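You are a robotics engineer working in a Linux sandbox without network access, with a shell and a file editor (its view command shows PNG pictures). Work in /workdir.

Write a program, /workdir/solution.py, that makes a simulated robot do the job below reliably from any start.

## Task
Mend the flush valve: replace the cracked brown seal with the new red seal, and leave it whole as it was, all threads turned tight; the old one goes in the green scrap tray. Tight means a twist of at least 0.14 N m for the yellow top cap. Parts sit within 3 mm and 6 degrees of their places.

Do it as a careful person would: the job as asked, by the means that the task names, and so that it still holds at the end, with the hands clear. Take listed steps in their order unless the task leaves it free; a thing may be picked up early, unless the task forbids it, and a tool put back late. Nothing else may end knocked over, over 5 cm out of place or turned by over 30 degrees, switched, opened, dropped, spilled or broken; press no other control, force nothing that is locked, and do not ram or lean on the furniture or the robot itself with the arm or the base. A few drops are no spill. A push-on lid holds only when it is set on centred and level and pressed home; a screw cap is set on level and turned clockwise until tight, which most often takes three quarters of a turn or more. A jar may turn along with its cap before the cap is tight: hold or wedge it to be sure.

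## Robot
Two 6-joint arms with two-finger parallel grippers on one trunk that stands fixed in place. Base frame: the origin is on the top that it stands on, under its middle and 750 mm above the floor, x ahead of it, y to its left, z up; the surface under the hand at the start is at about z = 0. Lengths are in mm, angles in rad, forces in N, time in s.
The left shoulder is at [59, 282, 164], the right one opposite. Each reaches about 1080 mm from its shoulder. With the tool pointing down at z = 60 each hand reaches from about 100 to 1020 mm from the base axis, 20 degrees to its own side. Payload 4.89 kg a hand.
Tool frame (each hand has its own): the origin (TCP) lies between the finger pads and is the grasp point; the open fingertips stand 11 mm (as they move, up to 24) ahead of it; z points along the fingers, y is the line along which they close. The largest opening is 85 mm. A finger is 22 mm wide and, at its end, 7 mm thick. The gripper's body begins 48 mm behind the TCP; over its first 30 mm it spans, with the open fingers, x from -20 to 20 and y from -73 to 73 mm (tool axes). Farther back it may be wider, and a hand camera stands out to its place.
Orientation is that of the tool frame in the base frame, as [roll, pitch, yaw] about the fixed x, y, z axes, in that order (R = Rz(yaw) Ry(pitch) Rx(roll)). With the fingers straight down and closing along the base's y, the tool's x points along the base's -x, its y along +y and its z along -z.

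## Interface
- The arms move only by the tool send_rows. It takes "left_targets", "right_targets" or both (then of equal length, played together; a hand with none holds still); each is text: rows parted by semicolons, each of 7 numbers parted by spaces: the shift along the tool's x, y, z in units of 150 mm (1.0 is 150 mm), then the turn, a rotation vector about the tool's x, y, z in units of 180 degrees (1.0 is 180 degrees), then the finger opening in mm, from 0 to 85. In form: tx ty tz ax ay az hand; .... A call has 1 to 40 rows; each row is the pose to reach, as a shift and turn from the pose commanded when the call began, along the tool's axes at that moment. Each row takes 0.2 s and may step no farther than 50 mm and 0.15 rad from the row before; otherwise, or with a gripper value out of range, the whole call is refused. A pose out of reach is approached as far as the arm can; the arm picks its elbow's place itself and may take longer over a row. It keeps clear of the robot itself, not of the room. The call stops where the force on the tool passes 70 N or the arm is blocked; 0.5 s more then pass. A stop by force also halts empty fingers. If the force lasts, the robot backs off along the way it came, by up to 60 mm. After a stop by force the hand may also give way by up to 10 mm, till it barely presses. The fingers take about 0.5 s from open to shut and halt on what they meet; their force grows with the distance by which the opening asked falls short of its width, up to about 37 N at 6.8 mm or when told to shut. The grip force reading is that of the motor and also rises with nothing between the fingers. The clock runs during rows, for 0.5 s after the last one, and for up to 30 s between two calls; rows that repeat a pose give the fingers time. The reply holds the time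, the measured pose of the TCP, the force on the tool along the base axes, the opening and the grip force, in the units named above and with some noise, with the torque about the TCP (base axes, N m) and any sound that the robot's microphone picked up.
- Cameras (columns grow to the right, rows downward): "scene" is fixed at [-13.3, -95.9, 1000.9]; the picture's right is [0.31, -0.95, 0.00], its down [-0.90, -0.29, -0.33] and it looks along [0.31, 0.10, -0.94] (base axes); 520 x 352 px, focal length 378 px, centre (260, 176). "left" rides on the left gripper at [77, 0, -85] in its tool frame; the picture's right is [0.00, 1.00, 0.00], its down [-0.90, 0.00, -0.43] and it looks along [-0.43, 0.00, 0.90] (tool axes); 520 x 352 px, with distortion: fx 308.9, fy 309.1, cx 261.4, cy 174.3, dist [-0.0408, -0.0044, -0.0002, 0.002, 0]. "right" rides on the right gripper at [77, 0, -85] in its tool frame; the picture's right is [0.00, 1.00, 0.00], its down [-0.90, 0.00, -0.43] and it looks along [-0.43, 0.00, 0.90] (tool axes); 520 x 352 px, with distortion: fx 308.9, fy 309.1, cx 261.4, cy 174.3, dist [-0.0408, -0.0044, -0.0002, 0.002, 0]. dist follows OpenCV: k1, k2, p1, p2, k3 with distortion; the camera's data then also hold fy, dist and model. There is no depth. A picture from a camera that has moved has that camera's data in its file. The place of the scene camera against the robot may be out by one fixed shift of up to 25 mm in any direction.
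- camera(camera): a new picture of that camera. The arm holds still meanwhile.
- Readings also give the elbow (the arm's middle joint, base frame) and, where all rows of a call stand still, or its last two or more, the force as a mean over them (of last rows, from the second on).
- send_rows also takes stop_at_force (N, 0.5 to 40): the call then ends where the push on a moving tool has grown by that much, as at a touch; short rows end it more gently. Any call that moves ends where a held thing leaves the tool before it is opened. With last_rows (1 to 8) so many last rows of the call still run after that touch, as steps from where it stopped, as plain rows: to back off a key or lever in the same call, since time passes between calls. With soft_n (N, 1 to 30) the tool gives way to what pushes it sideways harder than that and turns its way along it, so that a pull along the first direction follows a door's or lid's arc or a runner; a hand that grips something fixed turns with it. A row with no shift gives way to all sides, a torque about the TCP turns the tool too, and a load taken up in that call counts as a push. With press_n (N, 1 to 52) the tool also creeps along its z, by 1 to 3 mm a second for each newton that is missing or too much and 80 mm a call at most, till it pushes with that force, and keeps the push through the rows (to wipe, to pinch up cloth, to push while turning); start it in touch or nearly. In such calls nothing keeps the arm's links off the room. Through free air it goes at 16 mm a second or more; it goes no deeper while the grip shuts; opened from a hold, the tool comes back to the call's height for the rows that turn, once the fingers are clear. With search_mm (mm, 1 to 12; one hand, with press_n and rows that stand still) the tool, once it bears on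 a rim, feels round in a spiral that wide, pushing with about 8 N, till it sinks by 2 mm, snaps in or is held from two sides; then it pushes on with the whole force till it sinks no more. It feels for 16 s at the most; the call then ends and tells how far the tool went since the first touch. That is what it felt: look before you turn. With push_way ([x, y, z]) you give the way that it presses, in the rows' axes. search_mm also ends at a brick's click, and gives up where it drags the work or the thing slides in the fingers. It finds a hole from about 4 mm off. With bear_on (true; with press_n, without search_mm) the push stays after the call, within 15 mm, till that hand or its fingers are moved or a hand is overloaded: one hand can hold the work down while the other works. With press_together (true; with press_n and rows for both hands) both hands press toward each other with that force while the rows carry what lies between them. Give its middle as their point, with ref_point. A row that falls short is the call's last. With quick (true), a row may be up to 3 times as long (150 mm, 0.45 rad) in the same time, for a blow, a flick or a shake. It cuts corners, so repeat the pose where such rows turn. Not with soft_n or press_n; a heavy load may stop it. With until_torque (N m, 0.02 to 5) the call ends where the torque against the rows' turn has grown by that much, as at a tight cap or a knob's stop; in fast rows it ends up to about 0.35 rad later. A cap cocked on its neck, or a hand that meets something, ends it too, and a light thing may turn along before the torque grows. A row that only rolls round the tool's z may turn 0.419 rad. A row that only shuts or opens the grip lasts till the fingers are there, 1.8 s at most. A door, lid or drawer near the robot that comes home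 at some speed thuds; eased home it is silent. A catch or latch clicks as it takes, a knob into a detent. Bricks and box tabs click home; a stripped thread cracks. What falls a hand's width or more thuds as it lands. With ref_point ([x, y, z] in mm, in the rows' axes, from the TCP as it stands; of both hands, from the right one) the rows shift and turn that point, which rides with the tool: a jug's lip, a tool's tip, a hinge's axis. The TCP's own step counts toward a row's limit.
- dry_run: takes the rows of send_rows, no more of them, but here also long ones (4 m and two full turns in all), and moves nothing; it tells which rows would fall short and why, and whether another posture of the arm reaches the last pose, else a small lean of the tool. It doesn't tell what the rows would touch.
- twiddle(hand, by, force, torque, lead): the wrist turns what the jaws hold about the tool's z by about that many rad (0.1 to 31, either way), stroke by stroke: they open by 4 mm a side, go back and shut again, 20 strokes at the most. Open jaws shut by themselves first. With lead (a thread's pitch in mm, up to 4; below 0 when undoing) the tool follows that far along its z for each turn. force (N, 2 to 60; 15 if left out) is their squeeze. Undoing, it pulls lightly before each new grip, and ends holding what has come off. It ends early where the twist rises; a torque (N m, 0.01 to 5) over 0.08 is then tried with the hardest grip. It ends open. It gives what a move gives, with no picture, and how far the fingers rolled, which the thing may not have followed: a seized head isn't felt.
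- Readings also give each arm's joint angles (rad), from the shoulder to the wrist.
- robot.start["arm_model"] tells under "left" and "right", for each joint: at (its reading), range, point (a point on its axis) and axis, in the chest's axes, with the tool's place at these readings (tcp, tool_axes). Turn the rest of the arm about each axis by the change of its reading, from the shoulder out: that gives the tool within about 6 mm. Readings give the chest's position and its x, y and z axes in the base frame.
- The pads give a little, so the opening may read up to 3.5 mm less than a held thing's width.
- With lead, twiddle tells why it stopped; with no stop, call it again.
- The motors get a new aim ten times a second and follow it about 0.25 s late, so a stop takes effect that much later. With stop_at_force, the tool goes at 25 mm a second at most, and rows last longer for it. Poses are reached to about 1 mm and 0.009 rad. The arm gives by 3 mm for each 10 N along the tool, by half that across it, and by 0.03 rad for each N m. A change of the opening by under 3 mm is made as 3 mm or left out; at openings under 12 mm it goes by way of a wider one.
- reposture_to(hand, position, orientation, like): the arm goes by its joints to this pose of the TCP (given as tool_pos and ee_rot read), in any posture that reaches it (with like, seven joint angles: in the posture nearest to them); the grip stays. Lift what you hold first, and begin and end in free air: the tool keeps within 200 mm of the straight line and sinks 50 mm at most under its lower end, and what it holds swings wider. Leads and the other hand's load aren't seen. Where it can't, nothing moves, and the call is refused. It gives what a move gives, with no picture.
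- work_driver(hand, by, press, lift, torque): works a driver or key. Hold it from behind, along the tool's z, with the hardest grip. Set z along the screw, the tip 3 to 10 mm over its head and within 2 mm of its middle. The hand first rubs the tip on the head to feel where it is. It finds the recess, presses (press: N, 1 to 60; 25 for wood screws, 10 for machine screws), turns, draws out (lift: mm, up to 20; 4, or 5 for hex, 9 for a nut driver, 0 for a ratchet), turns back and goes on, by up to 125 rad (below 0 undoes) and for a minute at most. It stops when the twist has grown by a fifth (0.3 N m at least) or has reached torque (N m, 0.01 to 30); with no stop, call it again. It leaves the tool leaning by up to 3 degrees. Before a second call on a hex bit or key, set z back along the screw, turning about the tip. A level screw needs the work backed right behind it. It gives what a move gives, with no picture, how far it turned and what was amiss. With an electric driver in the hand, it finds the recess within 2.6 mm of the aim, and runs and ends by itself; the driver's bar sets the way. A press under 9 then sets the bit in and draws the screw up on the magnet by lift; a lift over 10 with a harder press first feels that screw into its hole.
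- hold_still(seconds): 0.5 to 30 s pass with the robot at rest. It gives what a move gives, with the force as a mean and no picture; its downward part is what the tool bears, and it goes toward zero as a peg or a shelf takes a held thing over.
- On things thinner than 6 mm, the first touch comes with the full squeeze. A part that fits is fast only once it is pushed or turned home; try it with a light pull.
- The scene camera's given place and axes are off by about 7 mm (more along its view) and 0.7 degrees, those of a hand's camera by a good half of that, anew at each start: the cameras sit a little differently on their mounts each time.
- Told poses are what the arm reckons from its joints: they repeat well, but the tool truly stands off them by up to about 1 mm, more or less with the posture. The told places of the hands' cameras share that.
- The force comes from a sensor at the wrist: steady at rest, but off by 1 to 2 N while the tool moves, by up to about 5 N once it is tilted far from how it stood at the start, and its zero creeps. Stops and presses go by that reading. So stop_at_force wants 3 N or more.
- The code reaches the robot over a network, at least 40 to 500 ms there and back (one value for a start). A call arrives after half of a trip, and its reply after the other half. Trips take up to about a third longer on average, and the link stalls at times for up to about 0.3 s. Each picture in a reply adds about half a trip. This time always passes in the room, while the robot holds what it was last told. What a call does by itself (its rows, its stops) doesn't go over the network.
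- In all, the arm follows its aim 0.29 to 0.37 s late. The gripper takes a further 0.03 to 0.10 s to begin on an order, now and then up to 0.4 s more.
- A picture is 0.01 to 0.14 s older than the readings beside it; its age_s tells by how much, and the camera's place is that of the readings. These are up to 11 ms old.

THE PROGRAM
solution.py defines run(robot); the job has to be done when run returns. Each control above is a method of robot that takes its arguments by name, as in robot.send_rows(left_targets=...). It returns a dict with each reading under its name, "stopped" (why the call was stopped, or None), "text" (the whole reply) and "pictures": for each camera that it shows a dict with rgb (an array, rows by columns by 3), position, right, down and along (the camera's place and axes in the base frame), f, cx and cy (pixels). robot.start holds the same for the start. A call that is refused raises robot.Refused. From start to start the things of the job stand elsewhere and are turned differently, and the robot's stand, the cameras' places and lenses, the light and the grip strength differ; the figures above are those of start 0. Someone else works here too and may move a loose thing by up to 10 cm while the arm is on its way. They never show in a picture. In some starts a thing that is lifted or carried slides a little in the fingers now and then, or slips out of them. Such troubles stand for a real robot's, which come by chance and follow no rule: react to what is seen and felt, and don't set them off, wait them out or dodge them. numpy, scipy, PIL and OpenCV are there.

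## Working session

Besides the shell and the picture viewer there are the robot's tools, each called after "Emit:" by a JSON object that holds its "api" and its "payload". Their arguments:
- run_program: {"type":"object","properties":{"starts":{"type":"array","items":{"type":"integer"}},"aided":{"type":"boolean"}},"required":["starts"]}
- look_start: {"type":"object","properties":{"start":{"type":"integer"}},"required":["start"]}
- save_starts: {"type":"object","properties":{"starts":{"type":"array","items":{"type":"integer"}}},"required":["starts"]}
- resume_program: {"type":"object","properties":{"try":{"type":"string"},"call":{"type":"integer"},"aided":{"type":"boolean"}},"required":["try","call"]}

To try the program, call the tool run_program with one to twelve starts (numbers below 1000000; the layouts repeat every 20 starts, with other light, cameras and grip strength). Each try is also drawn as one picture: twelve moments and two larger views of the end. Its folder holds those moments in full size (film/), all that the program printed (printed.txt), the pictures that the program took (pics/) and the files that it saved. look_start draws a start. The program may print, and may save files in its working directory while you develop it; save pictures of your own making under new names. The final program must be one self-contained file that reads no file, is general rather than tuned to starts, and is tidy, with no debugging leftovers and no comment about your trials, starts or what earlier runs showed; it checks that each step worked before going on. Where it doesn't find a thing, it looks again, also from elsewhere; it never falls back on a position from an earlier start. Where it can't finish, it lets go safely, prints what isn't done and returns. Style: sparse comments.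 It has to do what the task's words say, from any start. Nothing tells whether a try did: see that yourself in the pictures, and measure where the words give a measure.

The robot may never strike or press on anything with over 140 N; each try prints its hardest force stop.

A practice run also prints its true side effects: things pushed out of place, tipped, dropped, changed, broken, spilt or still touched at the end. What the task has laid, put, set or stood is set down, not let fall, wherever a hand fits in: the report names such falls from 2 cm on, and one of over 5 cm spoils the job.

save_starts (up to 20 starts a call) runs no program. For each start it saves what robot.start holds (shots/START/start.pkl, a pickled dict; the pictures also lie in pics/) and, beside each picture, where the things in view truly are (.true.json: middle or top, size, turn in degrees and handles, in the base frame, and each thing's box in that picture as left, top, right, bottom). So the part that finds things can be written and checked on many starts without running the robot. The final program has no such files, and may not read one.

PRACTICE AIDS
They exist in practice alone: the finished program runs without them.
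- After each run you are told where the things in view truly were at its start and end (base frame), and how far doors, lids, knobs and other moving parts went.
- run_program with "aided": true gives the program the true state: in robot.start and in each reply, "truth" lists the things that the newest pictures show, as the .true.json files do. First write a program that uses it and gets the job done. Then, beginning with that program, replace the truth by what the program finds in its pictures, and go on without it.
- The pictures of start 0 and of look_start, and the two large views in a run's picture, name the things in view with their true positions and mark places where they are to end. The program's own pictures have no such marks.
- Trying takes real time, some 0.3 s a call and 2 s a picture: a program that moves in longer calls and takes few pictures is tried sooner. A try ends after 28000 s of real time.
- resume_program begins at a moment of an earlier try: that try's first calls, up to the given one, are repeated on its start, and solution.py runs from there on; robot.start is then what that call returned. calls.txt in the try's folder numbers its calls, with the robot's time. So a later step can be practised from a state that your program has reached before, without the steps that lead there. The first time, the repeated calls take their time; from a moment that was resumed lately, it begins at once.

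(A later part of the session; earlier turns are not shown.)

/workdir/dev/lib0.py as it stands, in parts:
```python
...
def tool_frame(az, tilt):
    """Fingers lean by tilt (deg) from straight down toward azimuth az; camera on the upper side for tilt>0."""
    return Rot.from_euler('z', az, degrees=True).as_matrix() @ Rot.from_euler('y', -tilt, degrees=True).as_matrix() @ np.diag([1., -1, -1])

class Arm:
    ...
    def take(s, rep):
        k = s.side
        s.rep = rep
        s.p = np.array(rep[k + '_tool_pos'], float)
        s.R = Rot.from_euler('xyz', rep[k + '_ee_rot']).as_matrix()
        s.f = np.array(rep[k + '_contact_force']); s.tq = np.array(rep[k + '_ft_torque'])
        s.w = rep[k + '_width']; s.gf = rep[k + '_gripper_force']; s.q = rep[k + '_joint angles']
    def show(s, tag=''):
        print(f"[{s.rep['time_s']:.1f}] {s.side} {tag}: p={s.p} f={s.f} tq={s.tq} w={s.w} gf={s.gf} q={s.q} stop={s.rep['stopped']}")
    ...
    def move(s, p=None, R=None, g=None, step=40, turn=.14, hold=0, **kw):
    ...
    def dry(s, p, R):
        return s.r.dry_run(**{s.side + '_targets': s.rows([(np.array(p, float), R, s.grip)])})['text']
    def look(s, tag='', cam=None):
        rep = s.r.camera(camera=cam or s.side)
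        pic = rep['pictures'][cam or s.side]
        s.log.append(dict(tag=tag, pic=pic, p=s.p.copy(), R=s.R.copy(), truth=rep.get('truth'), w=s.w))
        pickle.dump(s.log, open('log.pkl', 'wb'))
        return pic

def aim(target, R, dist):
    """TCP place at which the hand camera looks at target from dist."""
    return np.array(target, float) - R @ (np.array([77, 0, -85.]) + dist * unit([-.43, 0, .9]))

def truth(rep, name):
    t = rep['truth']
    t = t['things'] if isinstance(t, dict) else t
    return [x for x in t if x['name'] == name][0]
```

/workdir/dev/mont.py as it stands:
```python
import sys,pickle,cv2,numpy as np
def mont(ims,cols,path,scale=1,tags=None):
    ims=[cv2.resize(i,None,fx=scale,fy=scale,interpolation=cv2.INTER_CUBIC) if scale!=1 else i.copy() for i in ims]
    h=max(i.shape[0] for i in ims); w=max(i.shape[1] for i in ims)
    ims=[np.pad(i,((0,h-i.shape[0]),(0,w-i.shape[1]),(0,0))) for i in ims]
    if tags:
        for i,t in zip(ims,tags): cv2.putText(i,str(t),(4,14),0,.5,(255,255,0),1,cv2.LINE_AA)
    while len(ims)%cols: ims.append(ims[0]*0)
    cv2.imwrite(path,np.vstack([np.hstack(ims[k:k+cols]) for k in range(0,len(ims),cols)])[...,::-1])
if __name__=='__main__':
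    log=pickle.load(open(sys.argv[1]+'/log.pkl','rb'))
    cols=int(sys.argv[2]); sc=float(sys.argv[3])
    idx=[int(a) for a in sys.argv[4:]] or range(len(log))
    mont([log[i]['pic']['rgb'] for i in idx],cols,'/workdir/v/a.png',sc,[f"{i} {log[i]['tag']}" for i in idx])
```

View /workdir/v/a.png

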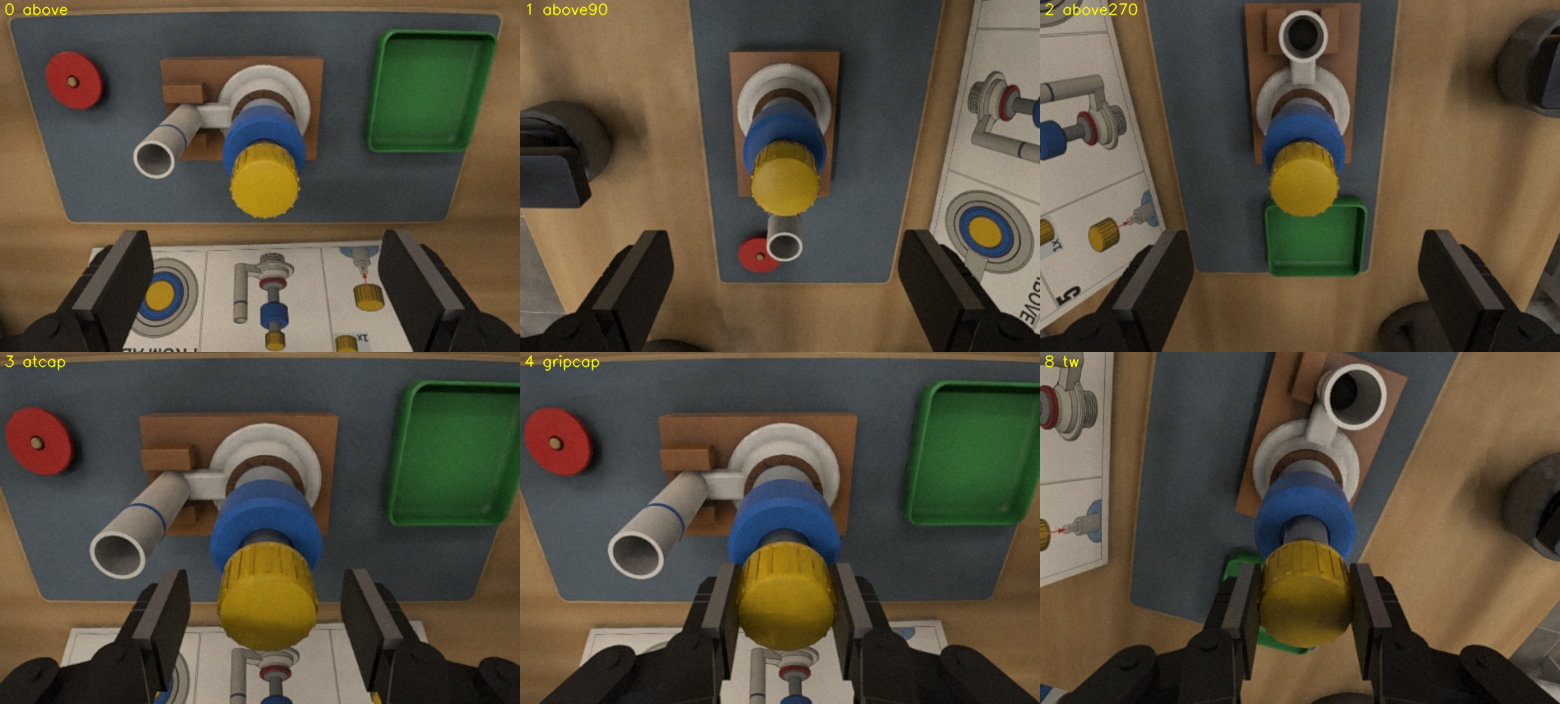

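```bash
cd /workdir/dev; cat >> lib0.py <<'EOF'
def extra(rep):
    print('  TEXT', [l for l in rep['text'].split('\n') if not l.startswith(('left_', 'right_', 'chest', 'time'))])
def tr(a, *names):
    rep = a.r.camera(camera='scene')
    for n in names:
        try:
            t = truth(rep, n); print('   ', n, t['centre'], t['yaw'], t['tilt'], t['foot_top_z'])
        except Exception as e: print('   ', n, 'unseen')
CAP, TUBE, FLOAT, OLD, NEW, BODY = 'yellow top cap', 'grey lift tube', 'blue float', 'cracked brown seal', 'new red seal', 'flush valve body'
EOF
cat > e3.py <<'EOF'
def run(robot):
    log = []
    L, Rr = Arm(robot, 'left', log), Arm(robot, 'right', log)
    L.grip = 0
    V = np.array([254.3, 46.2, 0])
    R = tool_frame(180, 0)
    L.move(L.p + [0, 0, 25]); L.move(R=R); L.look('rodtop')
    A = V + [110, 160, 0]
    L.move(A + [0, 0, 245]); L.move(A + [0, 0, 50])
    L.move(A + [0, 0, 20], stop_at_force=4); L.show('capdown'); tr(L, CAP)
    L.move(g=60, hold=2); L.move(A + [0, 0, 100]); L.look('cap'); L.move(A + [0, 0, 260])
    L.move(V + [0, 0, 260]); L.look('nocap')
    L.move(V + [0, 0, 220]); L.look('nocap2')
    L.move(V + [0, 0, 186], g=40); L.show()
    L.move(g=0, hold=3); L.show('grip'); L.look('griptube')
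    L.move(V + [0, 0, 230], step=10); L.show('up'); tr(L, TUBE, FLOAT, OLD, BODY)
    L.move(V + [0, 0, 308], step=15); L.show('up'); L.look('tubeup'); tr(L, TUBE, FLOAT, OLD, BODY)
    B = V + [110, -130, 0]
    L.move(V + [50, 0, 308]); L.move(V + [70, 0, 295]); L.move(B + [0, 0, 295]); L.move(B + [0, 0, 130])
    L.move(B + [0, 0, 100], stop_at_force=4); L.show('tubedown'); tr(L, TUBE, FLOAT)
    L.move(g=60, hold=2); L.move(B + [0, 0, 160]); L.look('tube'); L.move(B + [0, 0, 260], g=85)
    L.move(V + [0, 0, 260]); L.look('rod')
    L.move(V + [0, 0, 215]); L.look('rod2')
    L.move(V + [0, 0, 260])
    R2 = tool_frame(-120, 65)
    L.move(aim(V + [0, 0, 185], R2, 200)+[0,0,40], R2); L.show()
    L.move(aim(V + [0, 0, 185], R2, 150)); L.look('side');L.show()
    R3 = tool_frame(60, -32)
    print(L.dry(aim(V + [0, 0, 185], R3, 170), R3))
EOF
cat lib0.py e3.py > ../solution.py
```

```text
(no output)
```

Emit:
{"api": "resume_program", "payload": {"try": "003_start0", "call": 26, "aided": true}}

```text
start 0: the program ran to its end; ended at 215 s after 42 calls; force stops 0; side effects: none; picture: runs/004_start0/film.png
truly, at the start (base frame, mm): new red seal middle [225.0, -145.0, 25.0], turned -90.0 degrees; grey lift tube middle [255.0, 45.0, 128.0], turned -90.0 degrees; blue float middle [255.0, 45.0, 141.0], turned -90.0 degrees; yellow top cap middle [255.0, 45.0, 190.0], turned -90.0 degrees; cracked brown seal middle [255.0, 45.0, 75.0], turned -90.0 degrees; valve scrap top [240.0, 210.0, 12.0], turned -90.0 degrees; flush valve leaflet middle [539.0, 23.0, 133.0], turned -88.0 degrees; pale blue wash basin middle [530.0, -537.0, 50.0], turned -90.0 degrees; small orange t-shirt middle [529.0, -546.0, 36.0], its own corners (two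 of the hem, then the upper outer ends) [[615.0, -532.0, 6.0], [537.0, -550.0, 5.0], [481.0, -447.0, 5.0], [586.0, -620.0, 5.0]], the middle of its top edge [439.0, -518.0, 6.0], 21% lying open; green scrap tray middle [240.0, 210.0, 21.0], turned -90.0 degrees; flush valve body middle [255.0, 26.0, 103.0], turned -90.0 degrees; valve repair board middle [285.0, 35.0, 31.0], turned -90.0 degrees
truly, at the end (base frame, mm): new red seal middle [225.0, -145.0, 25.0], turned -90.0 degrees; grey lift tube middle [364.0, -84.0, 58.0], turned -89.0 degrees; blue float middle [364.0, -83.0, 71.0], turned -89.0 degrees; cracked brown seal middle [254.0, 46.0, 75.0], turned -89.0 degrees; valve scrap top [240.0, 210.0, 12.0], turned -90.0 degrees; flush valve body middle [255.0, 27.0, 103.0], turned -89.0 degrees; valve repair board middle [285.0, 35.0, 31.0], turned -90.0 degrees; green scrap tray middle [240.0, 210.0, 21.0], turned -90.0 degrees; flush valve leaflet middle [539.0, 23.0, 133.0], turned -88.0 degrees; pale blue wash basin middle [530.0, -537.0, 50.0], turned -90.0 degrees; small orange t-shirt middle [529.0, -546.0, 36.0], its own corners (two of the hem, then the upper outer ends) [[615.0, -532.0, 6.0], [537.0, -550.0, 5.0], [481.0, -447.0, 5.0], [586.0, -620.0, 5.0]], the middle of its top edge [439.0, -518.0, 6.0], 21% lying open
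243] stop=stopped in row 1 (left hand): the force on the tool changed by as much as was asked; the commanded pose now lies on the row's line, as far along as the tool got
    yellow top cap [364.0, 206.0, 19.0] -89.0 1 [7.0, 30.0]
[183.7] left : p=[255.5  46.5 185.9] f=[ 0.  -0.1  0.3] tq=[ 0.01  0.01 -0.01] w=40.0 gf=0.0 q=[0.766, -0.14, 0.0, 2.122, 1.983, 1.573, 0.764] stop=None
[185.6] left grip: p=[255.5  46.5 186.2] f=[0.3 0.2 1.3] tq=[-0.06  0.03 -0.02] w=22.0 gf=36.6 q=[0.766, -0.141, 0.0, 2.124, 1.984, 1.573, 0.764] stop=None
[187.9] left up: p=[255.5  46.  230. ] f=[-0.3  1.1 -0.9] tq=[-0.16 -0.04 -0.01] w=22.0 gf=37.1 q=[0.766, -0.18, 0.0, 2.037, 1.857, 1.573, 0.766] stop=None
    grey lift tube [254.0, 46.0, 171.0] -89.0 0 [121.0, 222.0]
    blue float [254.0, 46.0, 184.0] -89.0 0 [167.0, 202.0]
    cracked brown seal [254.0, 46.0, 75.0] -89.0 0 [72.0, 78.0]
    flush valve body [255.0, 27.0, 103.0] -89.0 0 [14.0, 192.0]
[190.4] left up: p=[255.5  46.2 308. ] f=[-0.4  0.  -0.8] tq=[ 0.   -0.05 -0.02] w=22.0 gf=36.7 q=[0.766, -0.216, 0.0, 1.861, 1.646, 1.573, 0.766] stop=None
    grey lift tube [254.0, 46.0, 250.0] -89.0 0 [199.0, 300.0]
    blue float [254.0, 46.0, 263.0] -89.0 0 [245.0, 280.0]
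    cracked brown seal [254.0, 46.0, 75.0] -89.0 0 [72.0, 78.0]
    flush valve body [255.0, 27.0, 103.0] -89.0 0 [14.0, 192.0]
  TEXT ["left joints allow a turn about the tool's z of: [3.84, -2.269]", "stopped in row 1 (left hand): the force on the tool changed by as much as was asked; the commanded pose now lies on the row's line, as far along as the tool got"]
[198.9] left tubedown: p=[365.8 -83.5 116.1] f=[0.  1.2 1.5] tq=[-0.17 -0.02 -0.01] w=22.0 gf=36.6 q=[0.796, 0.337, 0.0, 1.791, 2.129, 1.573, 0.794] stop=stopped in row 1 (left hand): the force on the tool changed by as much as was asked; the commanded pose now lies on the row's line, as far along as the tool got
    grey lift tube [364.0, -84.0, 58.0] -89.0 0 [7.0, 108.0]
    blue float [364.0, -83.0, 71.0] -89.0 0 [53.0, 88.0]
[212.6] left : p=[295.3 117.4 273.6] f=[-1.5 -0.8 -0.2] tq=[ 0.11 -0.05  0.22] w=85.2 gf=0.2 q=[-0.068, -0.239, 0.0, 2.136, 1.025, 0.709, 0.565] stop=None
[214.1] left : p=[278.9  89.5 195.5] f=[-0.6  0.2  0.6] tq=[ 0.17 -0.03  0.2 ] w=85.2 gf=0.1 q=[0.016, -0.157, 0.0, 2.309, 1.342, 0.649, 0.649] stop=None
left hand would fall short: row 1 (row 1: joint 6 at its end (1 is at the shoulder); short by 23.0 mm and 1.361 rad; another posture of the arm reaches the last pose)
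```

```bash
cd /workdir; python3 dev/mont.py runs/004_start0 3 1
```

```text
(no output)
```

View /workdir/v/a.png

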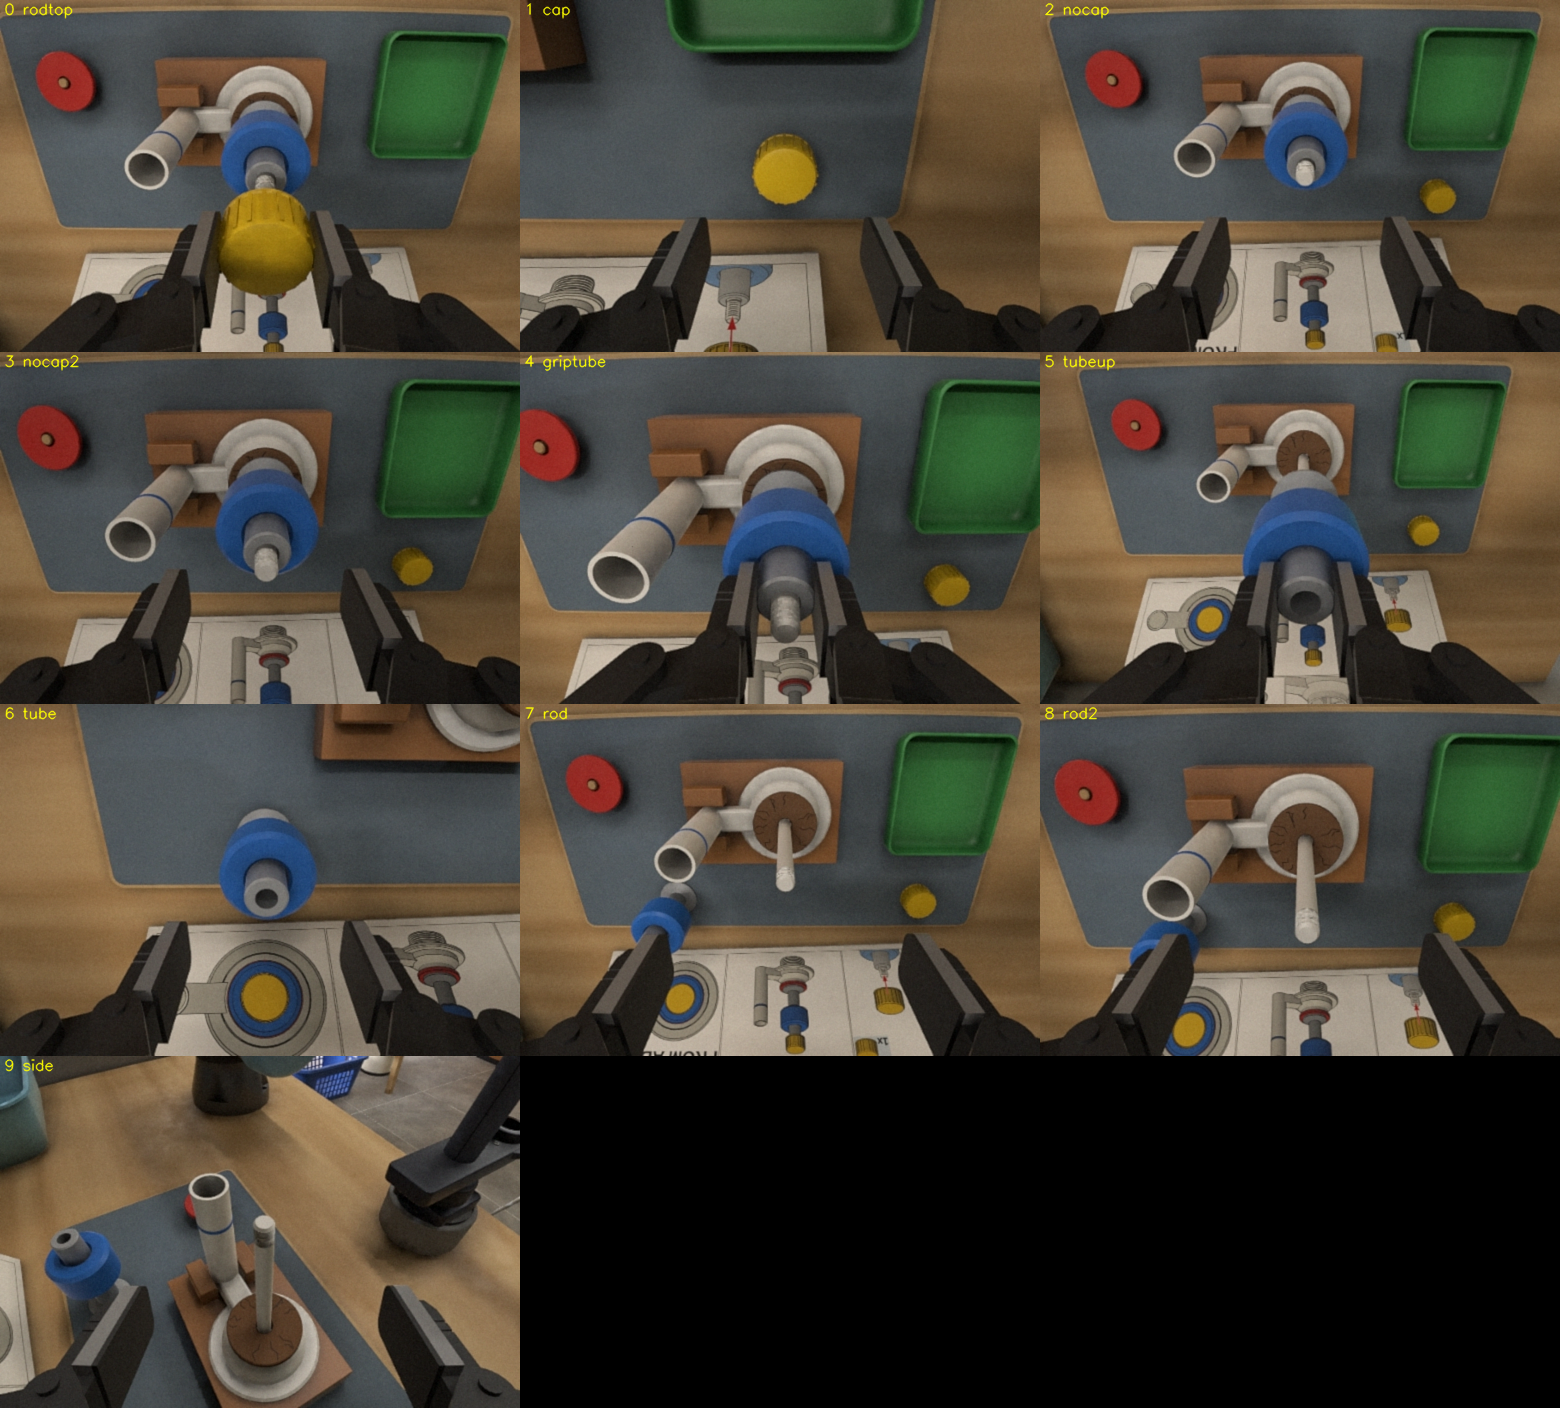

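```bash
cd /workdir/dev; cat > kin0.py <<'EOF'
import numpy as np
from scipy.spatial.transform import Rotation as Rot
def rotm(v):
    return Rot.from_rotvec(v).as_matrix()
class Kin:
    def __init__(s, start, side):
        m = start['arm_model'][side]; use = [0, 1, 3, 4, 5, 6]
        c = np.array(start['chest position'])
        s.at = np.array(m['at'])[use]; s.range = np.array(m['range'])[use]
        s.pt = np.array(m['point'])[use] + c; s.ax = np.array(m['axis'])[use]; s.ax /= np.linalg.norm(s.ax, axis=1)[:, None]
        s.tcp = np.array(m['tcp']) + c; s.R = np.array(m['tool_axes']).T
    def fk(s, q):
        R, t = np.eye(3), np.zeros(3); P, A = [], []
        for k, M in enumerate(rotm(s.ax * (q - s.at)[:, None])):
            P.append(R @ s.pt[k] + t); A.append(R @ s.ax[k])
            t = t + R @ (s.pt[k] - M @ s.pt[k]); R = R @ M
        return R @ s.tcp + t, R @ s.R, np.array(P), np.array(A)
    def ik(s, p, R, q):
        for _ in range(30):
            p0, R0, P, A = s.fk(q)
            e = np.r_[p - p0, 300 * Rot.from_matrix(R @ R0.T).as_rotvec()]
            if np.linalg.norm(e) < 1: return q
            J = np.c_[np.cross(A, p0 - P), 300 * A].T
            d = np.linalg.solve(J.T @ J + 30 * np.eye(6), J.T @ e)
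            q = q + d * min(1, .4 / np.abs(d).max())
        return None
EOF
python3 - <<'EOF'
from kin0 import *; from geo import *; from lib0 import tool_frame
np.set_printoptions(precision=2,suppress=True,linewidth=200)
k=Kin(S(0),'left')
print(k.fk(np.array([-0.068, -0.239, 2.136, 1.025, 0.709, 0.565]))[0])
for V in ([255,45],[155,45],[255,195],[305,95]):
    V=np.r_[V,0]; print('V',V)
    for name,off,azs in (('rod',[0,0,85],(0,30,60,90,120,150)),('top',[0,0,215],(0,30,60,90,120,150)),('tray',[-15,165,25],(-30,0,30,60,90)),('new',[-30,-190,35],(-60,-30,0,30,150,180))):
        for az in azs:
            q0=k.ik(V+off,tool_frame(90,0),k.at); q0=k.ik(V+off,tool_frame(az,0),q0)
            q=k.ik(V+off,tool_frame(az,-32),q0)
            if q is None: print(name,az,None); continue
            p,R,P,A=k.fk(q)
            print(name,az,q,'w1',(P[3]-V).round(),'w2',(P[4]-V).round(),'rad',np.hypot(*(P[3]-P[0])[:2]).round())
EOF
```

```text
[295.55 117.58 273.39]
V [255  45   0]
rod 0 [ 0.59  0.19  2.05  1.76  1.27 -2.63] w1 [125. 155. 336.] w2 [ 54.  49. 336.] rad 388.0
rod 30 [ 0.48  0.08  2.24  1.99  1.11 -2.21] w1 [ 86. 221. 322.] w2 [ 27. 108. 322.] rad 320.0
rod 60 [ 0.42 -0.04  2.45  2.35  1.02 -1.69] w1 [ 25. 268. 297.] w2 [-27. 152. 297.] rad 245.0
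rod 90 [ 0.46 -0.08  2.62  2.82  1.08 -1.04] w1 [-30. 285. 263.] w2 [-86. 171. 263.] rad 188.0
rod 120 [ 0.64 -0.01  2.68  3.19  1.36 -0.35] w1 [-59. 265. 240.] w2 [-134.  163.  240.] rad 175.0
rod 150 [0.88 0.06 2.6  3.2  1.76 0.3 ] w1 [-69. 212. 240.] w2 [-167.  131.  240.] rad 206.0
top 0 [ 0.59  0.04  1.85  1.41  1.27 -2.63] w1 [125. 155. 466.] w2 [ 54.  49. 466.] rad 388.0
top 30 [ 0.48 -0.11  2.03  1.6   1.11 -2.21] w1 [ 86. 221. 452.] w2 [ 27. 108. 452.] rad 320.0
top 60 [ 0.42 -0.28  2.24  1.89  1.02 -1.69] w1 [ 25. 268. 427.] w2 [-27. 152. 427.] rad 245.0
top 90 [ 0.46 -0.41  2.4   2.26  1.08 -1.04] w1 [-30. 285. 393.] w2 [-86. 171. 393.] rad 188.0
top 120 [ 0.64 -0.42  2.47  2.58  1.36 -0.35] w1 [-58. 265. 371.] w2 [-134.  163.  371.] rad 176.0
top 150 [ 0.88 -0.31  2.42  2.63  1.76  0.3 ] w1 [-68. 212. 370.] w2 [-166.  131.  370.] rad 207.0
tray -30 [ 0.42  0.1   2.35  1.9   1.63 -3.23] w1 [ 69. 251. 283.] w2 [ 18. 135. 283.] rad 292.0
tray 0 [ 0.23  0.04  2.43  1.92  1.45 -2.95] w1 [ 59. 308. 282.] w2 [ 30. 185. 282.] rad 263.0
tray 30 [ 0.04 -0.07  2.56  2.    1.28 -2.65] w1 [ 13. 360. 277.] w2 [  8. 233. 277.] rad 208.0
tray 60 [-0.15 -0.26  2.73  2.11  1.14 -2.32] w1 [-62. 388. 266.] w2 [-43. 262. 266.] rad 134.0
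tray 90 [-0.32 -0.61  2.92  2.11  1.04 -1.94] w1 [-148.  383.  249.] w2 [-108.  263.  249.] rad 48.0
new -60 [ 1.06  0.71  1.38  1.53  1.57 -3.13] w1 [ 103. -165.  293.] w2 [  -8. -227.  293.] rad 616.0
new -30 [ 0.96  0.65  1.49  1.63  1.34 -2.76] w1 [ 135. -110.  289.] w2 [  31. -183.  289.] rad 587.0
new 0 [ 0.88  0.56  1.69  1.87  1.15 -2.34] w1 [137. -37. 277.] w2 [  39. -118.  277.] rad 529.0
new 30 [ 0.83  0.47  1.93  2.27  1.03 -1.82] w1 [108.  33. 254.] w2 [ 14. -53. 254.] rad 457.0
new 150 [1.19 0.5  2.13 3.08 1.91 0.59] w1 [-56.   4. 196.] w2 [-174.  -42.  196.] rad 396.0
new 180 [1.27 0.52 1.96 2.67 2.1  1.22] w1 [-66. -58. 222.] w2 [-188.  -96.  222.] rad 452.0
V [155  45   0]
rod 0 [ 0.72  0.06  2.22  1.84  1.21 -2.5 ] w1 [144. 155. 333.] w2 [ 60.  60. 333.] rad 325.0
rod 30 [ 0.62 -0.07  2.41  2.08  1.07 -2.07] w1 [106. 224. 315.] w2 [ 32. 120. 315.] rad 251.0
rod 60 [ 0.58 -0.19  2.61  2.45  1.01 -1.51] w1 [ 50. 272. 287.] w2 [-19. 166. 287.] rad 178.0
rod 90 [ 0.67 -0.19  2.75  2.93  1.14 -0.82] w1 [  6. 286. 254.] w2 [-73. 186. 254.] rad 135.0
rod 120 [ 0.93 -0.08  2.75  3.23  1.51 -0.1 ] w1 [-14. 256. 238.] w2 [-116.  180.  238.] rad 144.0
rod 150 [1.18 0.01 2.63 3.1  1.9  0.58] w1 [-28. 196. 246.] w2 [-145.  147.  246.] rad 191.0
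top 0 [ 0.72 -0.11  2.    1.45  1.21 -2.5 ] w1 [144. 155. 463.] w2 [ 60.  60. 463.] rad 325.0
top 30 [ 0.62 -0.29  2.18  1.64  1.07 -2.07] w1 [106. 224. 445.] w2 [ 32. 120. 445.] rad 251.0
top 60 [ 0.58 -0.47  2.37  1.93  1.01 -1.51] w1 [ 50. 272. 417.] w2 [-19. 166. 417.] rad 178.0
top 90 [ 0.67 -0.58  2.5   2.29  1.14 -0.82] w1 [  6. 286. 384.] w2 [-73. 186. 384.] rad 135.0
top 120 [ 0.93 -0.52  2.53  2.56  1.51 -0.1 ] w1 [-14. 255. 368.] w2 [-115.  179.  368.] rad 145.0
top 150 [ 1.18 -0.37  2.43  2.52  1.9   0.58] w1 [-28. 196. 376.] w2 [-145.  147.  376.] rad 191.0
tray -30 [ 0.55 -0.06  2.52  1.9   1.56 -3.12] w1 [ 90. 253. 283.] w2 [ 24. 145. 283.] rad 221.0
tray 0 [ 0.32 -0.17  2.62  1.91  1.4  -2.87] w1 [ 72. 313. 281.] w2 [ 32. 192. 281.] rad 178.0
tray 30 [ 0.06 -0.4   2.76  1.89  1.27 -2.63] w1 [ 15. 361. 276.] w2 [  7. 235. 276.] rad 111.0
tray 60 [-0.27 -0.95  2.89  1.52  1.19 -2.45] w1 [-74. 374. 271.] w2 [-39. 251. 271.] rad 21.0
tray 90 None
new -60 [ 1.19  0.65  1.48  1.58  1.5  -3.02] w1 [ 120. -175.  293.] w2 [   2. -222.  293.] rad 590.0
new -30 [ 1.09  0.58  1.62  1.72  1.28 -2.65] w1 [ 153. -117.  287.] w2 [  40. -176.  287.] rad 551.0
new 0 [ 1.01  0.49  1.83  2.    1.1  -2.2 ] w1 [156. -42. 272.] w2 [  48. -109.  272.] rad 487.0
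new 30 [ 0.98  0.42  2.06  2.43  1.01 -1.65] w1 [131.  28. 245.] w2 [ 25. -43. 245.] rad 414.0
new 150 [1.39 0.48 2.14 3.   1.99 0.79] w1 [-32. -12. 203.] w2 [-157.  -35.  203.] rad 392.0
new 180 [1.44 0.5  1.95 2.54 2.12 1.42] w1 [-45. -75. 232.] w2 [-171.  -91.  232.] rad 453.0
V [255 195   0]
rod 0 [ 0.26 -0.05  2.3   1.71  1.43 -2.92] w1 [ 78. 145. 342.] w2 [ 46.  22. 342.] rad 285.0
rod 30 [ 0.09 -0.18  2.43  1.78  1.26 -2.61] w1 [ 33. 198. 336.] w2 [ 23.  72. 336.] rad 230.0
rod 60 [-0.08 -0.38  2.6   1.87  1.12 -2.25] w1 [-40. 230. 324.] w2 [-30. 104. 324.] rad 155.0
rod 90 [-0.2  -0.7   2.76  1.94  1.02 -1.81] w1 [-123.  233.  303.] w2 [-97. 108. 303.] rad 72.0
rod 120 [-0.17 -1.02  2.89  2.09  1.05 -1.16] w1 [-182.  220.  269.] w2 [-160.   95.  269.] rad 14.0
rod 150 [ 0.26 -0.62  2.95  2.88  1.43 -0.23] w1 [-161.  209.  239.] w2 [-194.   86.  239.] rad 37.0
top 0 [ 0.26 -0.22  2.07  1.3   1.43 -2.92] w1 [ 78. 145. 472.] w2 [ 45.  22. 472.] rad 285.0
top 30 [ 0.09 -0.36  2.18  1.34  1.26 -2.61] w1 [ 33. 198. 466.] w2 [ 22.  72. 466.] rad 230.0
top 60 [-0.08 -0.58  2.32  1.4   1.12 -2.25] w1 [-40. 230. 454.] w2 [-30. 104. 454.] rad 155.0
top 90 [-0.2  -0.85  2.45  1.47  1.02 -1.81] w1 [-123.  233.  433.] w2 [-97. 108. 433.] rad 72.0
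top 120 [-0.17 -1.1   2.56  1.68  1.05 -1.16] w1 [-182.  220.  399.] w2 [-161.   95.  399.] rad 14.0
top 150 [ 0.26 -0.99  2.63  2.19  1.43 -0.23] w1 [-161.  209.  369.] w2 [-194.   86.  369.] rad 37.0
tray -30 [-0.03 -0.1   2.58  1.99  1.86 -3.63] w1 [  4. 225. 277.] w2 [  8.  98. 277.] rad 198.0
tray 0 [-0.25 -0.12  2.57  1.92  1.7  -3.35] w1 [ -1. 267. 282.] w2 [ 30. 144. 282.] rad 199.0
tray 30 [-0.49 -0.19  2.63  1.88  1.55 -3.12] w1 [-39. 301. 283.] w2 [ 21. 189. 283.] rad 174.0
tray 60 [-0.77 -0.36  2.73  1.82  1.43 -2.91] w1 [-101.  307.  282.] w2 [-12. 216. 282.] rad 125.0
tray 90 [-1.13 -0.74  2.84  1.58  1.34 -2.76] w1 [-167.  268.  280.] w2 [-52. 215. 280.] rad 52.0
new -60 [ 0.92  0.43  1.86  1.73  1.64 -3.25] w1 [  84. -157.  293.] w2 [ -17. -233.  293.] rad 473.0
new -30 [ 0.8   0.39  1.92  1.77  1.42 -2.9 ] w1 [ 113. -104.  292.] w2 [  22. -192.  292.] rad 451.0
new 0 [ 0.69  0.31  2.07  1.93  1.23 -2.53] w1 [110. -35. 284.] w2 [  29. -133.  284.] rad 400.0
new 30 [ 0.6   0.22  2.27  2.23  1.07 -2.09] w1 [ 73.  34. 266.] w2 [  1. -71. 266.] rad 329.0
new 150 [1.03 0.31 2.55 3.36 1.83 0.44] w1 [-78.  15. 192.] w2 [-187.  -50.  192.] rad 240.0
new 180 [1.16 0.31 2.39 2.94 2.08 1.09] w1 [-81. -50. 216.] w2 [-197. -101.  216.] rad 298.0
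V [305  95   0]
rod 0 [ 0.44  0.19  2.04  1.72  1.34 -2.76] w1 [104. 152. 339.] w2 [ 50.  37. 339.] rad 389.0
rod 30 [ 0.32  0.08  2.21  1.9   1.16 -2.38] w1 [ 64. 214. 328.] w2 [ 24.  94. 328.] rad 328.0
rod 60 [ 0.24 -0.05  2.42  2.2   1.04 -1.9 ] w1 [ -1. 258. 307.] w2 [-31. 135. 307.] rad 253.0
rod 90 [ 0.24 -0.13  2.61  2.63  1.03 -1.29] w1 [-66. 275. 276.] w2 [-96. 151. 276.] rad 185.0
rod 120 [ 0.37 -0.09  2.71  3.08  1.23 -0.6 ] w1 [-102.  262.  246.] w2 [-148.  144.  246.] rad 156.0
rod 150 [0.62 0.01 2.68 3.24 1.62 0.08] w1 [-106.  217.  238.] w2 [-180.  114.  238.] rad 176.0
top 0 [ 0.44  0.04  1.84  1.37  1.34 -2.76] w1 [104. 152. 469.] w2 [ 50.  37. 469.] rad 389.0
top 30 [ 0.32 -0.1   2.    1.51  1.16 -2.38] w1 [ 64. 214. 458.] w2 [ 24.  94. 458.] rad 328.0
top 60 [ 0.24 -0.27  2.2   1.75  1.04 -1.9 ] w1 [ -1. 258. 437.] w2 [-31. 135. 437.] rad 253.0
top 90 [ 0.24 -0.44  2.38  2.09  1.03 -1.29] w1 [-66. 275. 406.] w2 [-96. 151. 406.] rad 185.0
top 120 [ 0.37 -0.49  2.49  2.45  1.23 -0.6 ] w1 [-102.  262.  377.] w2 [-148.  144.  377.] rad 156.0
top 150 [ 0.62 -0.41  2.48  2.62  1.62  0.08] w1 [-106.  217.  367.] w2 [-180.  114.  367.] rad 176.0
tray -30 [ 0.25  0.12  2.33  1.92  1.72 -3.38] w1 [ 44. 245. 282.] w2 [ 13. 122. 282.] rad 300.0
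tray 0 [ 0.07  0.09  2.37  1.9   1.53 -3.08] w1 [ 37. 298. 283.] w2 [ 29. 172. 283.] rad 284.0
tray 30 [-0.11 -0.    2.48  1.96  1.36 -2.79] w1 [ -5. 346. 280.] w2 [ 10. 219. 280.] rad 241.0
tray 60 [-0.3  -0.14  2.64  2.06  1.2  -2.48] w1 [-75. 370. 272.] w2 [-38. 249. 272.] rad 175.0
tray 90 [-0.48 -0.38  2.83  2.16  1.08 -2.12] w1 [-159.  362.  258.] w2 [-100.  249.  258.] rad 94.0
new -60 [ 0.95  0.65  1.49  1.58  1.62 -3.22] w1 [  89. -158.  293.] w2 [ -15. -232.  293.] rad 587.0
new -30 [ 0.86  0.61  1.57  1.64  1.4  -2.86] w1 [ 121. -106.  291.] w2 [  25. -189.  291.] rad 565.0
new 0 [ 0.76  0.52  1.74  1.84  1.2  -2.46] w1 [121. -35. 281.] w2 [  33. -127.  281.] rad 513.0
new 30 [ 0.7   0.43  1.97  2.19  1.05 -1.97] w1 [ 88.  34. 261.] w2 [  6. -63. 261.] rad 442.0
new 150 [1.05 0.45 2.24 3.19 1.84 0.46] w1 [-75.  14. 193.] w2 [-185.  -49.  193.] rad 355.0
new 180 [1.14 0.47 2.09 2.81 2.07 1.08] w1 [-83. -49. 215.] w2 [-198. -102.  215.] rad 408.0
```

```bash
cd /workdir/dev; cat >> kin0.py <<'EOF'
def chain(a, b, r, n):
    return np.c_[np.linspace(a, b, n), np.full(n, r)]
def spheres(k, q, w=70):
    p, R, P, A = k.fk(q)
    foot = P[0] * [1, 1, 0]; ins = (P[1] - P[0]) / np.linalg.norm(P[1] - P[0]); out = (P[5] - P[4]) / 100; x, y, z = R.T
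    near = np.r_[chain(foot + [0, 0, 40], P[0], 68, 3), chain(P[0], P[1] + 10 * ins, 62, 4), chain(P[1], P[2] + 131 * ins, 52, 9)]
    mid = np.r_[chain(P[2] + 141 * ins, P[2], 60, 4), chain(P[2], P[3], 45, 9)]
    far = np.r_[chain(P[3] - 15 * ins, P[4], 45, 4), chain(P[4] - 15 * out, P[5], 43, 4), chain(P[5] - 15 * z, p - 112 * z, 41, 6),
                chain(p + 80 * x - 100 * z, p + 30 * x - 130 * z, 28, 3)]
    hand = np.r_[chain(p - 68 * z - 53 * y, p - 68 * z + 53 * y, 21, 5), chain(p - 45 * z + (w / 2 + 14) * y, p + 4 * z + (w / 2 + 2) * y, 12, 4), chain(p - 45 * z - (w / 2 + 14) * y, p + 4 * z - (w / 2 + 2) * y, 12, 4)]
    return near, mid, far, hand
def box(S, lo, hi):
    return (np.linalg.norm(np.maximum(0, np.maximum(np.array(lo) - S[:, :3], S[:, :3] - hi)), axis=1) - S[:, 3]).min()
def sep(A, B):
    return (np.linalg.norm(A[:, None, :3] - B[None, :, :3], axis=2) - A[:, None, 3] - B[None, :, 3]).min()
def clear(k, q, V, other):
    near, mid, far, hand = spheres(k, q); Sp = np.r_[mid, far, hand]
    mast = np.r_[chain([0, 0, 30], [0, 0, 90], 55, 2), chain([20, 0, 110], [-80, 0, 110], 35, 4), chain([-15, 0, 120], [-170, 0, 800], 26, 14)]
    n = np.array([-.81, 0, .59])
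    leaf = np.maximum((Sp[:, :3] - V - [175, 0, 0]) @ n, Sp[:, 2] - 265) - Sp[:, 3]
    d = dict(shelf=box(np.r_[near, Sp], V + [112, -2000, 598], V + [900, 2000, 700]), leaf=leaf.min(), mast=sep(np.r_[near, Sp], mast), self=sep(near, np.r_[far, hand]), other=sep(Sp, other),
             pipe=sep(Sp, chain(V + [0, -70, 50], V + [0, -70, 170], 14, 12)) + 15, rod=sep(np.r_[far, hand[:5]], chain(V + [0, 0, 50], V + [0, 0, 187], 5, 22)) + 15,
             block=box(np.r_[far, hand[:5]], V + [-48, -100, 0], V + [48, 50, 62]), lim=200 * np.minimum(q - k.range[:, 0], k.range[:, 1] - q).min())
    w = min(d, key=d.get)
    return d[w], w
EOF
python3 - <<'EOF'
from kin0 import *; from geo import *; from lib0 import tool_frame
ks={s:Kin(S(0),s) for s in ('left','right')}
for side,oth in (('right','left'),('left','right')):
  k=ks[side]; sg=1 if oth=='left' else -1
  qo=ks[oth].ik(np.array([330,sg*560,270]),tool_frame(180,0),ks[oth].at); other=np.concatenate(spheres(ks[oth],qo))
  for V in ([155,45],[255,195],[305,45]):
    V=np.r_[V,0]; print(side,V)
    for name,offs,tilt,azs in (('rod',[[0,0,85],[0,0,215]],-32,range(0,181,30)),('tray',[[-15,165,25]],-32,range(-60,181,30)),('new',[[-30,-190,35]],-32,range(-180,60,30)),('tube',[[0,0,302]],0,[180])):
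        o=[]
        for az in azs:
            c=[]
            for off in offs:
                q0=k.ik(V+off,tool_frame(180,0),k.at); q0=q0.copy(); q0[5]+=np.radians(az-180)*(1 if side=='left' else -1)
                q=k.ik(V+off,tool_frame(az,tilt),q0)
                if q is None: c.append((-999,'ik')); continue
                q[5]=(q[5]+np.pi)%(2*np.pi)-np.pi
                c.append(clear(k,q,V,other))
            c=min(c); o.append(f'{az}:{c[0]:.0f}{c[1]}')
        print('  ',name,' '.join(o))
EOF
```

```text
right [155  45   0]
   rod 0:19pipe 30:25rod 60:-13lim 90:0other 120:4other 150:6mast 180:-15mast
   tray -60:-26rod -30:30rod 0:24other 30:-16other 60:-52other 90:-72other 120:-37other 150:22other 180:26rod
   new -180:22lim -150:-39self -120:-999ik -90:-54self -60:-2lim -30:34lim 0:27block 30:15block
   tube 180:18shelf
right [255 195   0]
   rod 0:19pipe 30:25rod 60:-16lim 90:-8other 120:-40other 150:-40other 180:-7other
   tray -60:-27rod -30:18other 0:28other 30:31other 60:-999ik 90:-999ik 120:-34other 150:-81other 180:-85other
   new -180:22mast -150:50mast -120:51lim -90:53lim -60:79block -30:48block 0:27block 30:15block
   tube 180:12other
right [305  45   0]
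   rod 0:19pipe 30:24lim 60:12lim 90:25rod 120:25rod 150:25rod 180:19pipe
   tray -60:-18rod -30:34block 0:44block 30:54lim 60:-14lim 90:11other 120:-21other 150:-13other 180:21rod
   new -180:25lim -150:-15self -120:-31self -90:13lim -60:53lim -30:48block 0:27block 30:-16lim
   tube 180:47shelf
left [155  45   0]
   rod 0:19pipe 30:25rod 60:25rod 90:22lim 120:22lim 150:25rod 180:-15mast
   tray -60:-16block -30:-13lim 0:37lim 30:20lim 60:-44self 90:-999ik 120:-999ik 150:-999ik 180:-40self
   new -180:-30mast -150:42mast -120:16other -90:-22other -60:3other -30:44other 0:27block 30:13pipe
   tube 180:30shelf
left [255 195   0]
   rod 0:19pipe 30:25rod 60:25rod 90:20lim 120:-7self 150:-36self 180:7lim
   tray -60:-16block -30:34block 0:25lim 30:-12lim 60:27lim 90:-23self 120:-999ik 150:-999ik 180:-999ik
   new -180:22mast -150:48mast -120:85mast -90:75lim -60:3lim -30:30lim 0:27block 30:15block
   tube 180:115shelf
left [305  45   0]
   rod 0:19pipe 30:25rod 60:25rod 90:25rod 120:25rod 150:26rod 180:19pipe
   tray -60:-16block -30:9lim 0:17lim 30:69block 60:48lim 90:7lim 120:-55self 150:-68self 180:-21self
   new -180:30block -150:44other -120:20other -90:38other -60:-9lim -30:48lim 0:27block 30:15block
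   tube 180:68shelf
```

```bash
cd /workdir/dev; cat > lib1.py <<'EOF'
def Rz(a): return Rot.from_euler('z', a).as_matrix()
class Arm2(Arm):
    def __init__(s, robot, side, log):
        super().__init__(robot, side, log)
        s.kin = Kin(robot.start, side)
    def path(s, p, R, g, step, turn):
        psi = np.arctan2(R[1, 1], R[0, 1]) - np.arctan2(s.cR[1, 1], s.cR[0, 1])
        psi = (psi + np.pi) % (2 * np.pi) - np.pi
        q = np.array(s.q)[[0, 1, 3, 4, 5, 6]]
        best = None
        for ps in (psi, psi - np.sign(psi) * 2 * np.pi):
            rv = Rot.from_matrix(s.cR.T @ Rz(-ps) @ R).as_rotvec()
            n = int(max(1, np.ceil(np.linalg.norm(p - s.cp) / step), np.ceil(np.hypot(np.linalg.norm(rv), ps) / turn * 1.05)))
            out = [(s.cp + (p - s.cp) * i / n, Rz(ps * i / n) @ s.cR @ Rot.from_rotvec(rv * i / n).as_matrix(), g) for i in range(1, n + 1)]
            qq = q
            for a, b, _ in out:
                qq = s.kin.ik(a, b, qq)
                if qq is None: break
            if qq is not None and abs(qq[5]) < 3.03: return out
        raise Exception('no path')
def T3(a, name):
    for cam in (a.side, 'scene', 'left'):
        rep = a.r.camera(camera=cam)
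        try:
            t = truth(rep, name); print('   ', name, t['centre'], t['yaw'], t['tilt']); return np.array(t['centre'])
        except IndexError: pass
    print('   ', name, 'unseen')
EOF
cat > e4.py <<'EOF'
def run(robot):
    log = []
    L, A = Arm2(robot, 'left', log), Arm2(robot, 'right', log)
    V = np.array(truth(robot.start, CAP)['centre']); V[2] = 0
    D = tool_frame(180, 0)
    L.move([min(L.p[0], 300), L.p[1], L.p[2]]); L.move([280, 600, 272])
    A.move([min(A.p[0], 330), A.p[1], 272])
    A.move(V + [0, 0, 260], D); A.look('above')
    for az in (270, 360, 100):
        A.move(R=tool_frame(az, 0)); A.look(f'above{az}')
    A.move(R=D)
    A.move(V + [0, 0, 202], g=60); A.look('atcap')
    for i in range(4):
        rep = robot.twiddle(hand='right', by=-25, force=30, lead=-3)
        A.take(rep); A.cp, A.cR = A.p.copy(), A.R.copy(); extra(rep)
        if A.w < 38: break
    A.grip = 0
    A.move(A.p + [0, 0, 20]); A.move(R=D); A.look('capup'); print(A.p, A.w); T3(A, CAP)
    P = V + [115, 10, 0]
    A.move(P + [0, 0, 240]); A.move(P + [0, 0, 45]); A.look('caplow'); print(A.p, A.w); T3(A, CAP)
    A.move(P + [0, 0, 20], stop_at_force=4); A.move(g=60, hold=2); A.move(P + [0, 0, 260])
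    c = T3(A, TUBE); c[2] = 0
    A.move(c + [0, 0, 260]); A.look('nocap')
    A.move(c + [0, 0, 185], g=40); A.move(g=0, hold=2); A.look('griptube')
    A.move(c + [0, 0, 303], step=20); A.look('tubeup'); print(A.p, A.w); T3(A, TUBE)
    B = V + [110, -90, 0]
    A.move(V + [60, 0, 303]); A.move(V + [90, 0, 280]); A.move(B + [0, 0, 200]); A.move(B + [0, 0, 130]); A.look('tubelow'); print(A.p, A.w); T3(A, TUBE)
    A.move(B + [0, 0, 100], stop_at_force=4); A.move(g=60, hold=2); A.move(B + [0, 0, 260], g=85)
    R = tool_frame(25, -32); z = R[:, 2]
    A.move(V + [60, 0, 260], tool_frame(270, 0))
    A.move(V + [40, 20, 240], R); A.look('slant')
    c = T3(A, OLD)
    A.move(c - 13 * z + [40, 20, 50], g=72); A.look('slant2')
    A.move(c - 13 * z); A.look('atold'); A.move(g=0, hold=2); A.show('gripold'); A.look('gripold')
    A.move(c - 13 * z + [0, 0, 135], step=15); A.look('oldup'); print(A.p + 13 * z, A.w); T3(A, OLD)
    t = np.array(truth(robot.start, 'green scrap tray')['centre']); t[2] = 0
    R = tool_frame(0, -32); z = R[:, 2]
    A.move(t - 13 * z + [0, 0, 200], R); T3(A, 'green scrap tray'); A.move(t - 13 * z + [0, 0, 45]); A.look('oldlow'); print(A.p + 13 * z, A.w); T3(A, OLD)
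    A.move(t - 13 * z + [0, 0, 12], stop_at_force=4); A.show('tray'); A.move(g=72, hold=2); A.move(t + [0, 0, 100]); A.look('intray'); A.move(t + [0, 0, 240])
    c = T3(A, NEW)
    A.move([c[0] + 30, c[1], 240]); c = T3(A, NEW); A.move(c - 13 * z + [30, 0, 60]); A.look('new'); c = T3(A, NEW)
    A.move(c - 13 * z); A.move(g=0, hold=2); A.show('gripnew'); A.look('gripnew')
    A.move(c - 13 * z + [0, 0, 60], step=15); A.look('newup'); print(A.p + 13 * z, A.w); T3(A, NEW)
    A.move(c - 13 * z + [0, 0, 200])
    R = tool_frame(25, -32); z = R[:, 2]
    b = T3(A, BODY); b = b + [0, 19, 0]; b[2] = 0
    A.move(b - 13 * z + [0, 0, 215], R); A.look('newover'); print(A.p + 13 * z, A.w); T3(A, NEW)
    A.move(b - 13 * z + [0, 0, 180], stop_at_force=4); A.show('on'); A.look('on')
    if A.rep['stopped']: return
    A.move(b - 13 * z + [0, 0, 70], stop_at_force=5); A.show('seated'); A.look('seated')
    A.move(g=72, hold=2); A.move(A.cp + [40, 20, 50]); A.look('after'); A.move(V + [60, 20, 260]); A.move(V + [60, 0, 260], tool_frame(270, 0)); A.move(B + [0, 0, 260], D)
    c = T3(A, TUBE); A.move(c + [0, 0, 110]); A.look('tube'); c = T3(A, TUBE)
    A.move(c + [0, 0, 57], g=50); A.move(g=0, hold=2); A.move(c + [0, 0, 100]); A.look('tubeup2'); print(A.p, A.w); T3(A, TUBE)
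    A.move(V + [90, 0, 280]); A.move(V + [60, 0, 303]); A.move(b + [0, 0, 303]); A.look('tubeover'); print(A.p, A.w); T3(A, TUBE)
    A.move(b + [0, 0, 180], stop_at_force=5); A.show('tubeon')
    if A.p[2] > 200: return
    A.move(g=50, hold=2); A.move(V + [0, 0, 260]); c = T3(A, CAP); A.move([c[0], c[1], 240]); A.move(c + [0, 0, 80], g=60); A.look('cap'); c = T3(A, CAP)
    A.move(c + [0, 0, 13]); A.move(g=0, hold=2); A.move(c + [0, 0, 60]); A.look('capup2'); print(A.p, A.w); T3(A, CAP)
    A.move([c[0], c[1], 235]); A.move(b + [0, 0, 235]); A.look('capover'); print(A.p, A.w); T3(A, CAP)
    A.move(b + [0, 0, 195], stop_at_force=5); A.show('capon'); T3(A, CAP)
    for i in range(2):
        rep = robot.twiddle(hand='right', by=25, force=30, lead=3, torque=.25)
        A.take(rep); A.cp, A.cR = A.p.copy(), A.R.copy(); extra(rep); A.show(); T3(A, CAP)
        if rep['stopped']: break
    A.move(A.p + [0, 0, 60], g=60)
EOF
cat lib0.py kin0.py lib1.py e4.py > ../solution.py
```

```text
(no output)
```

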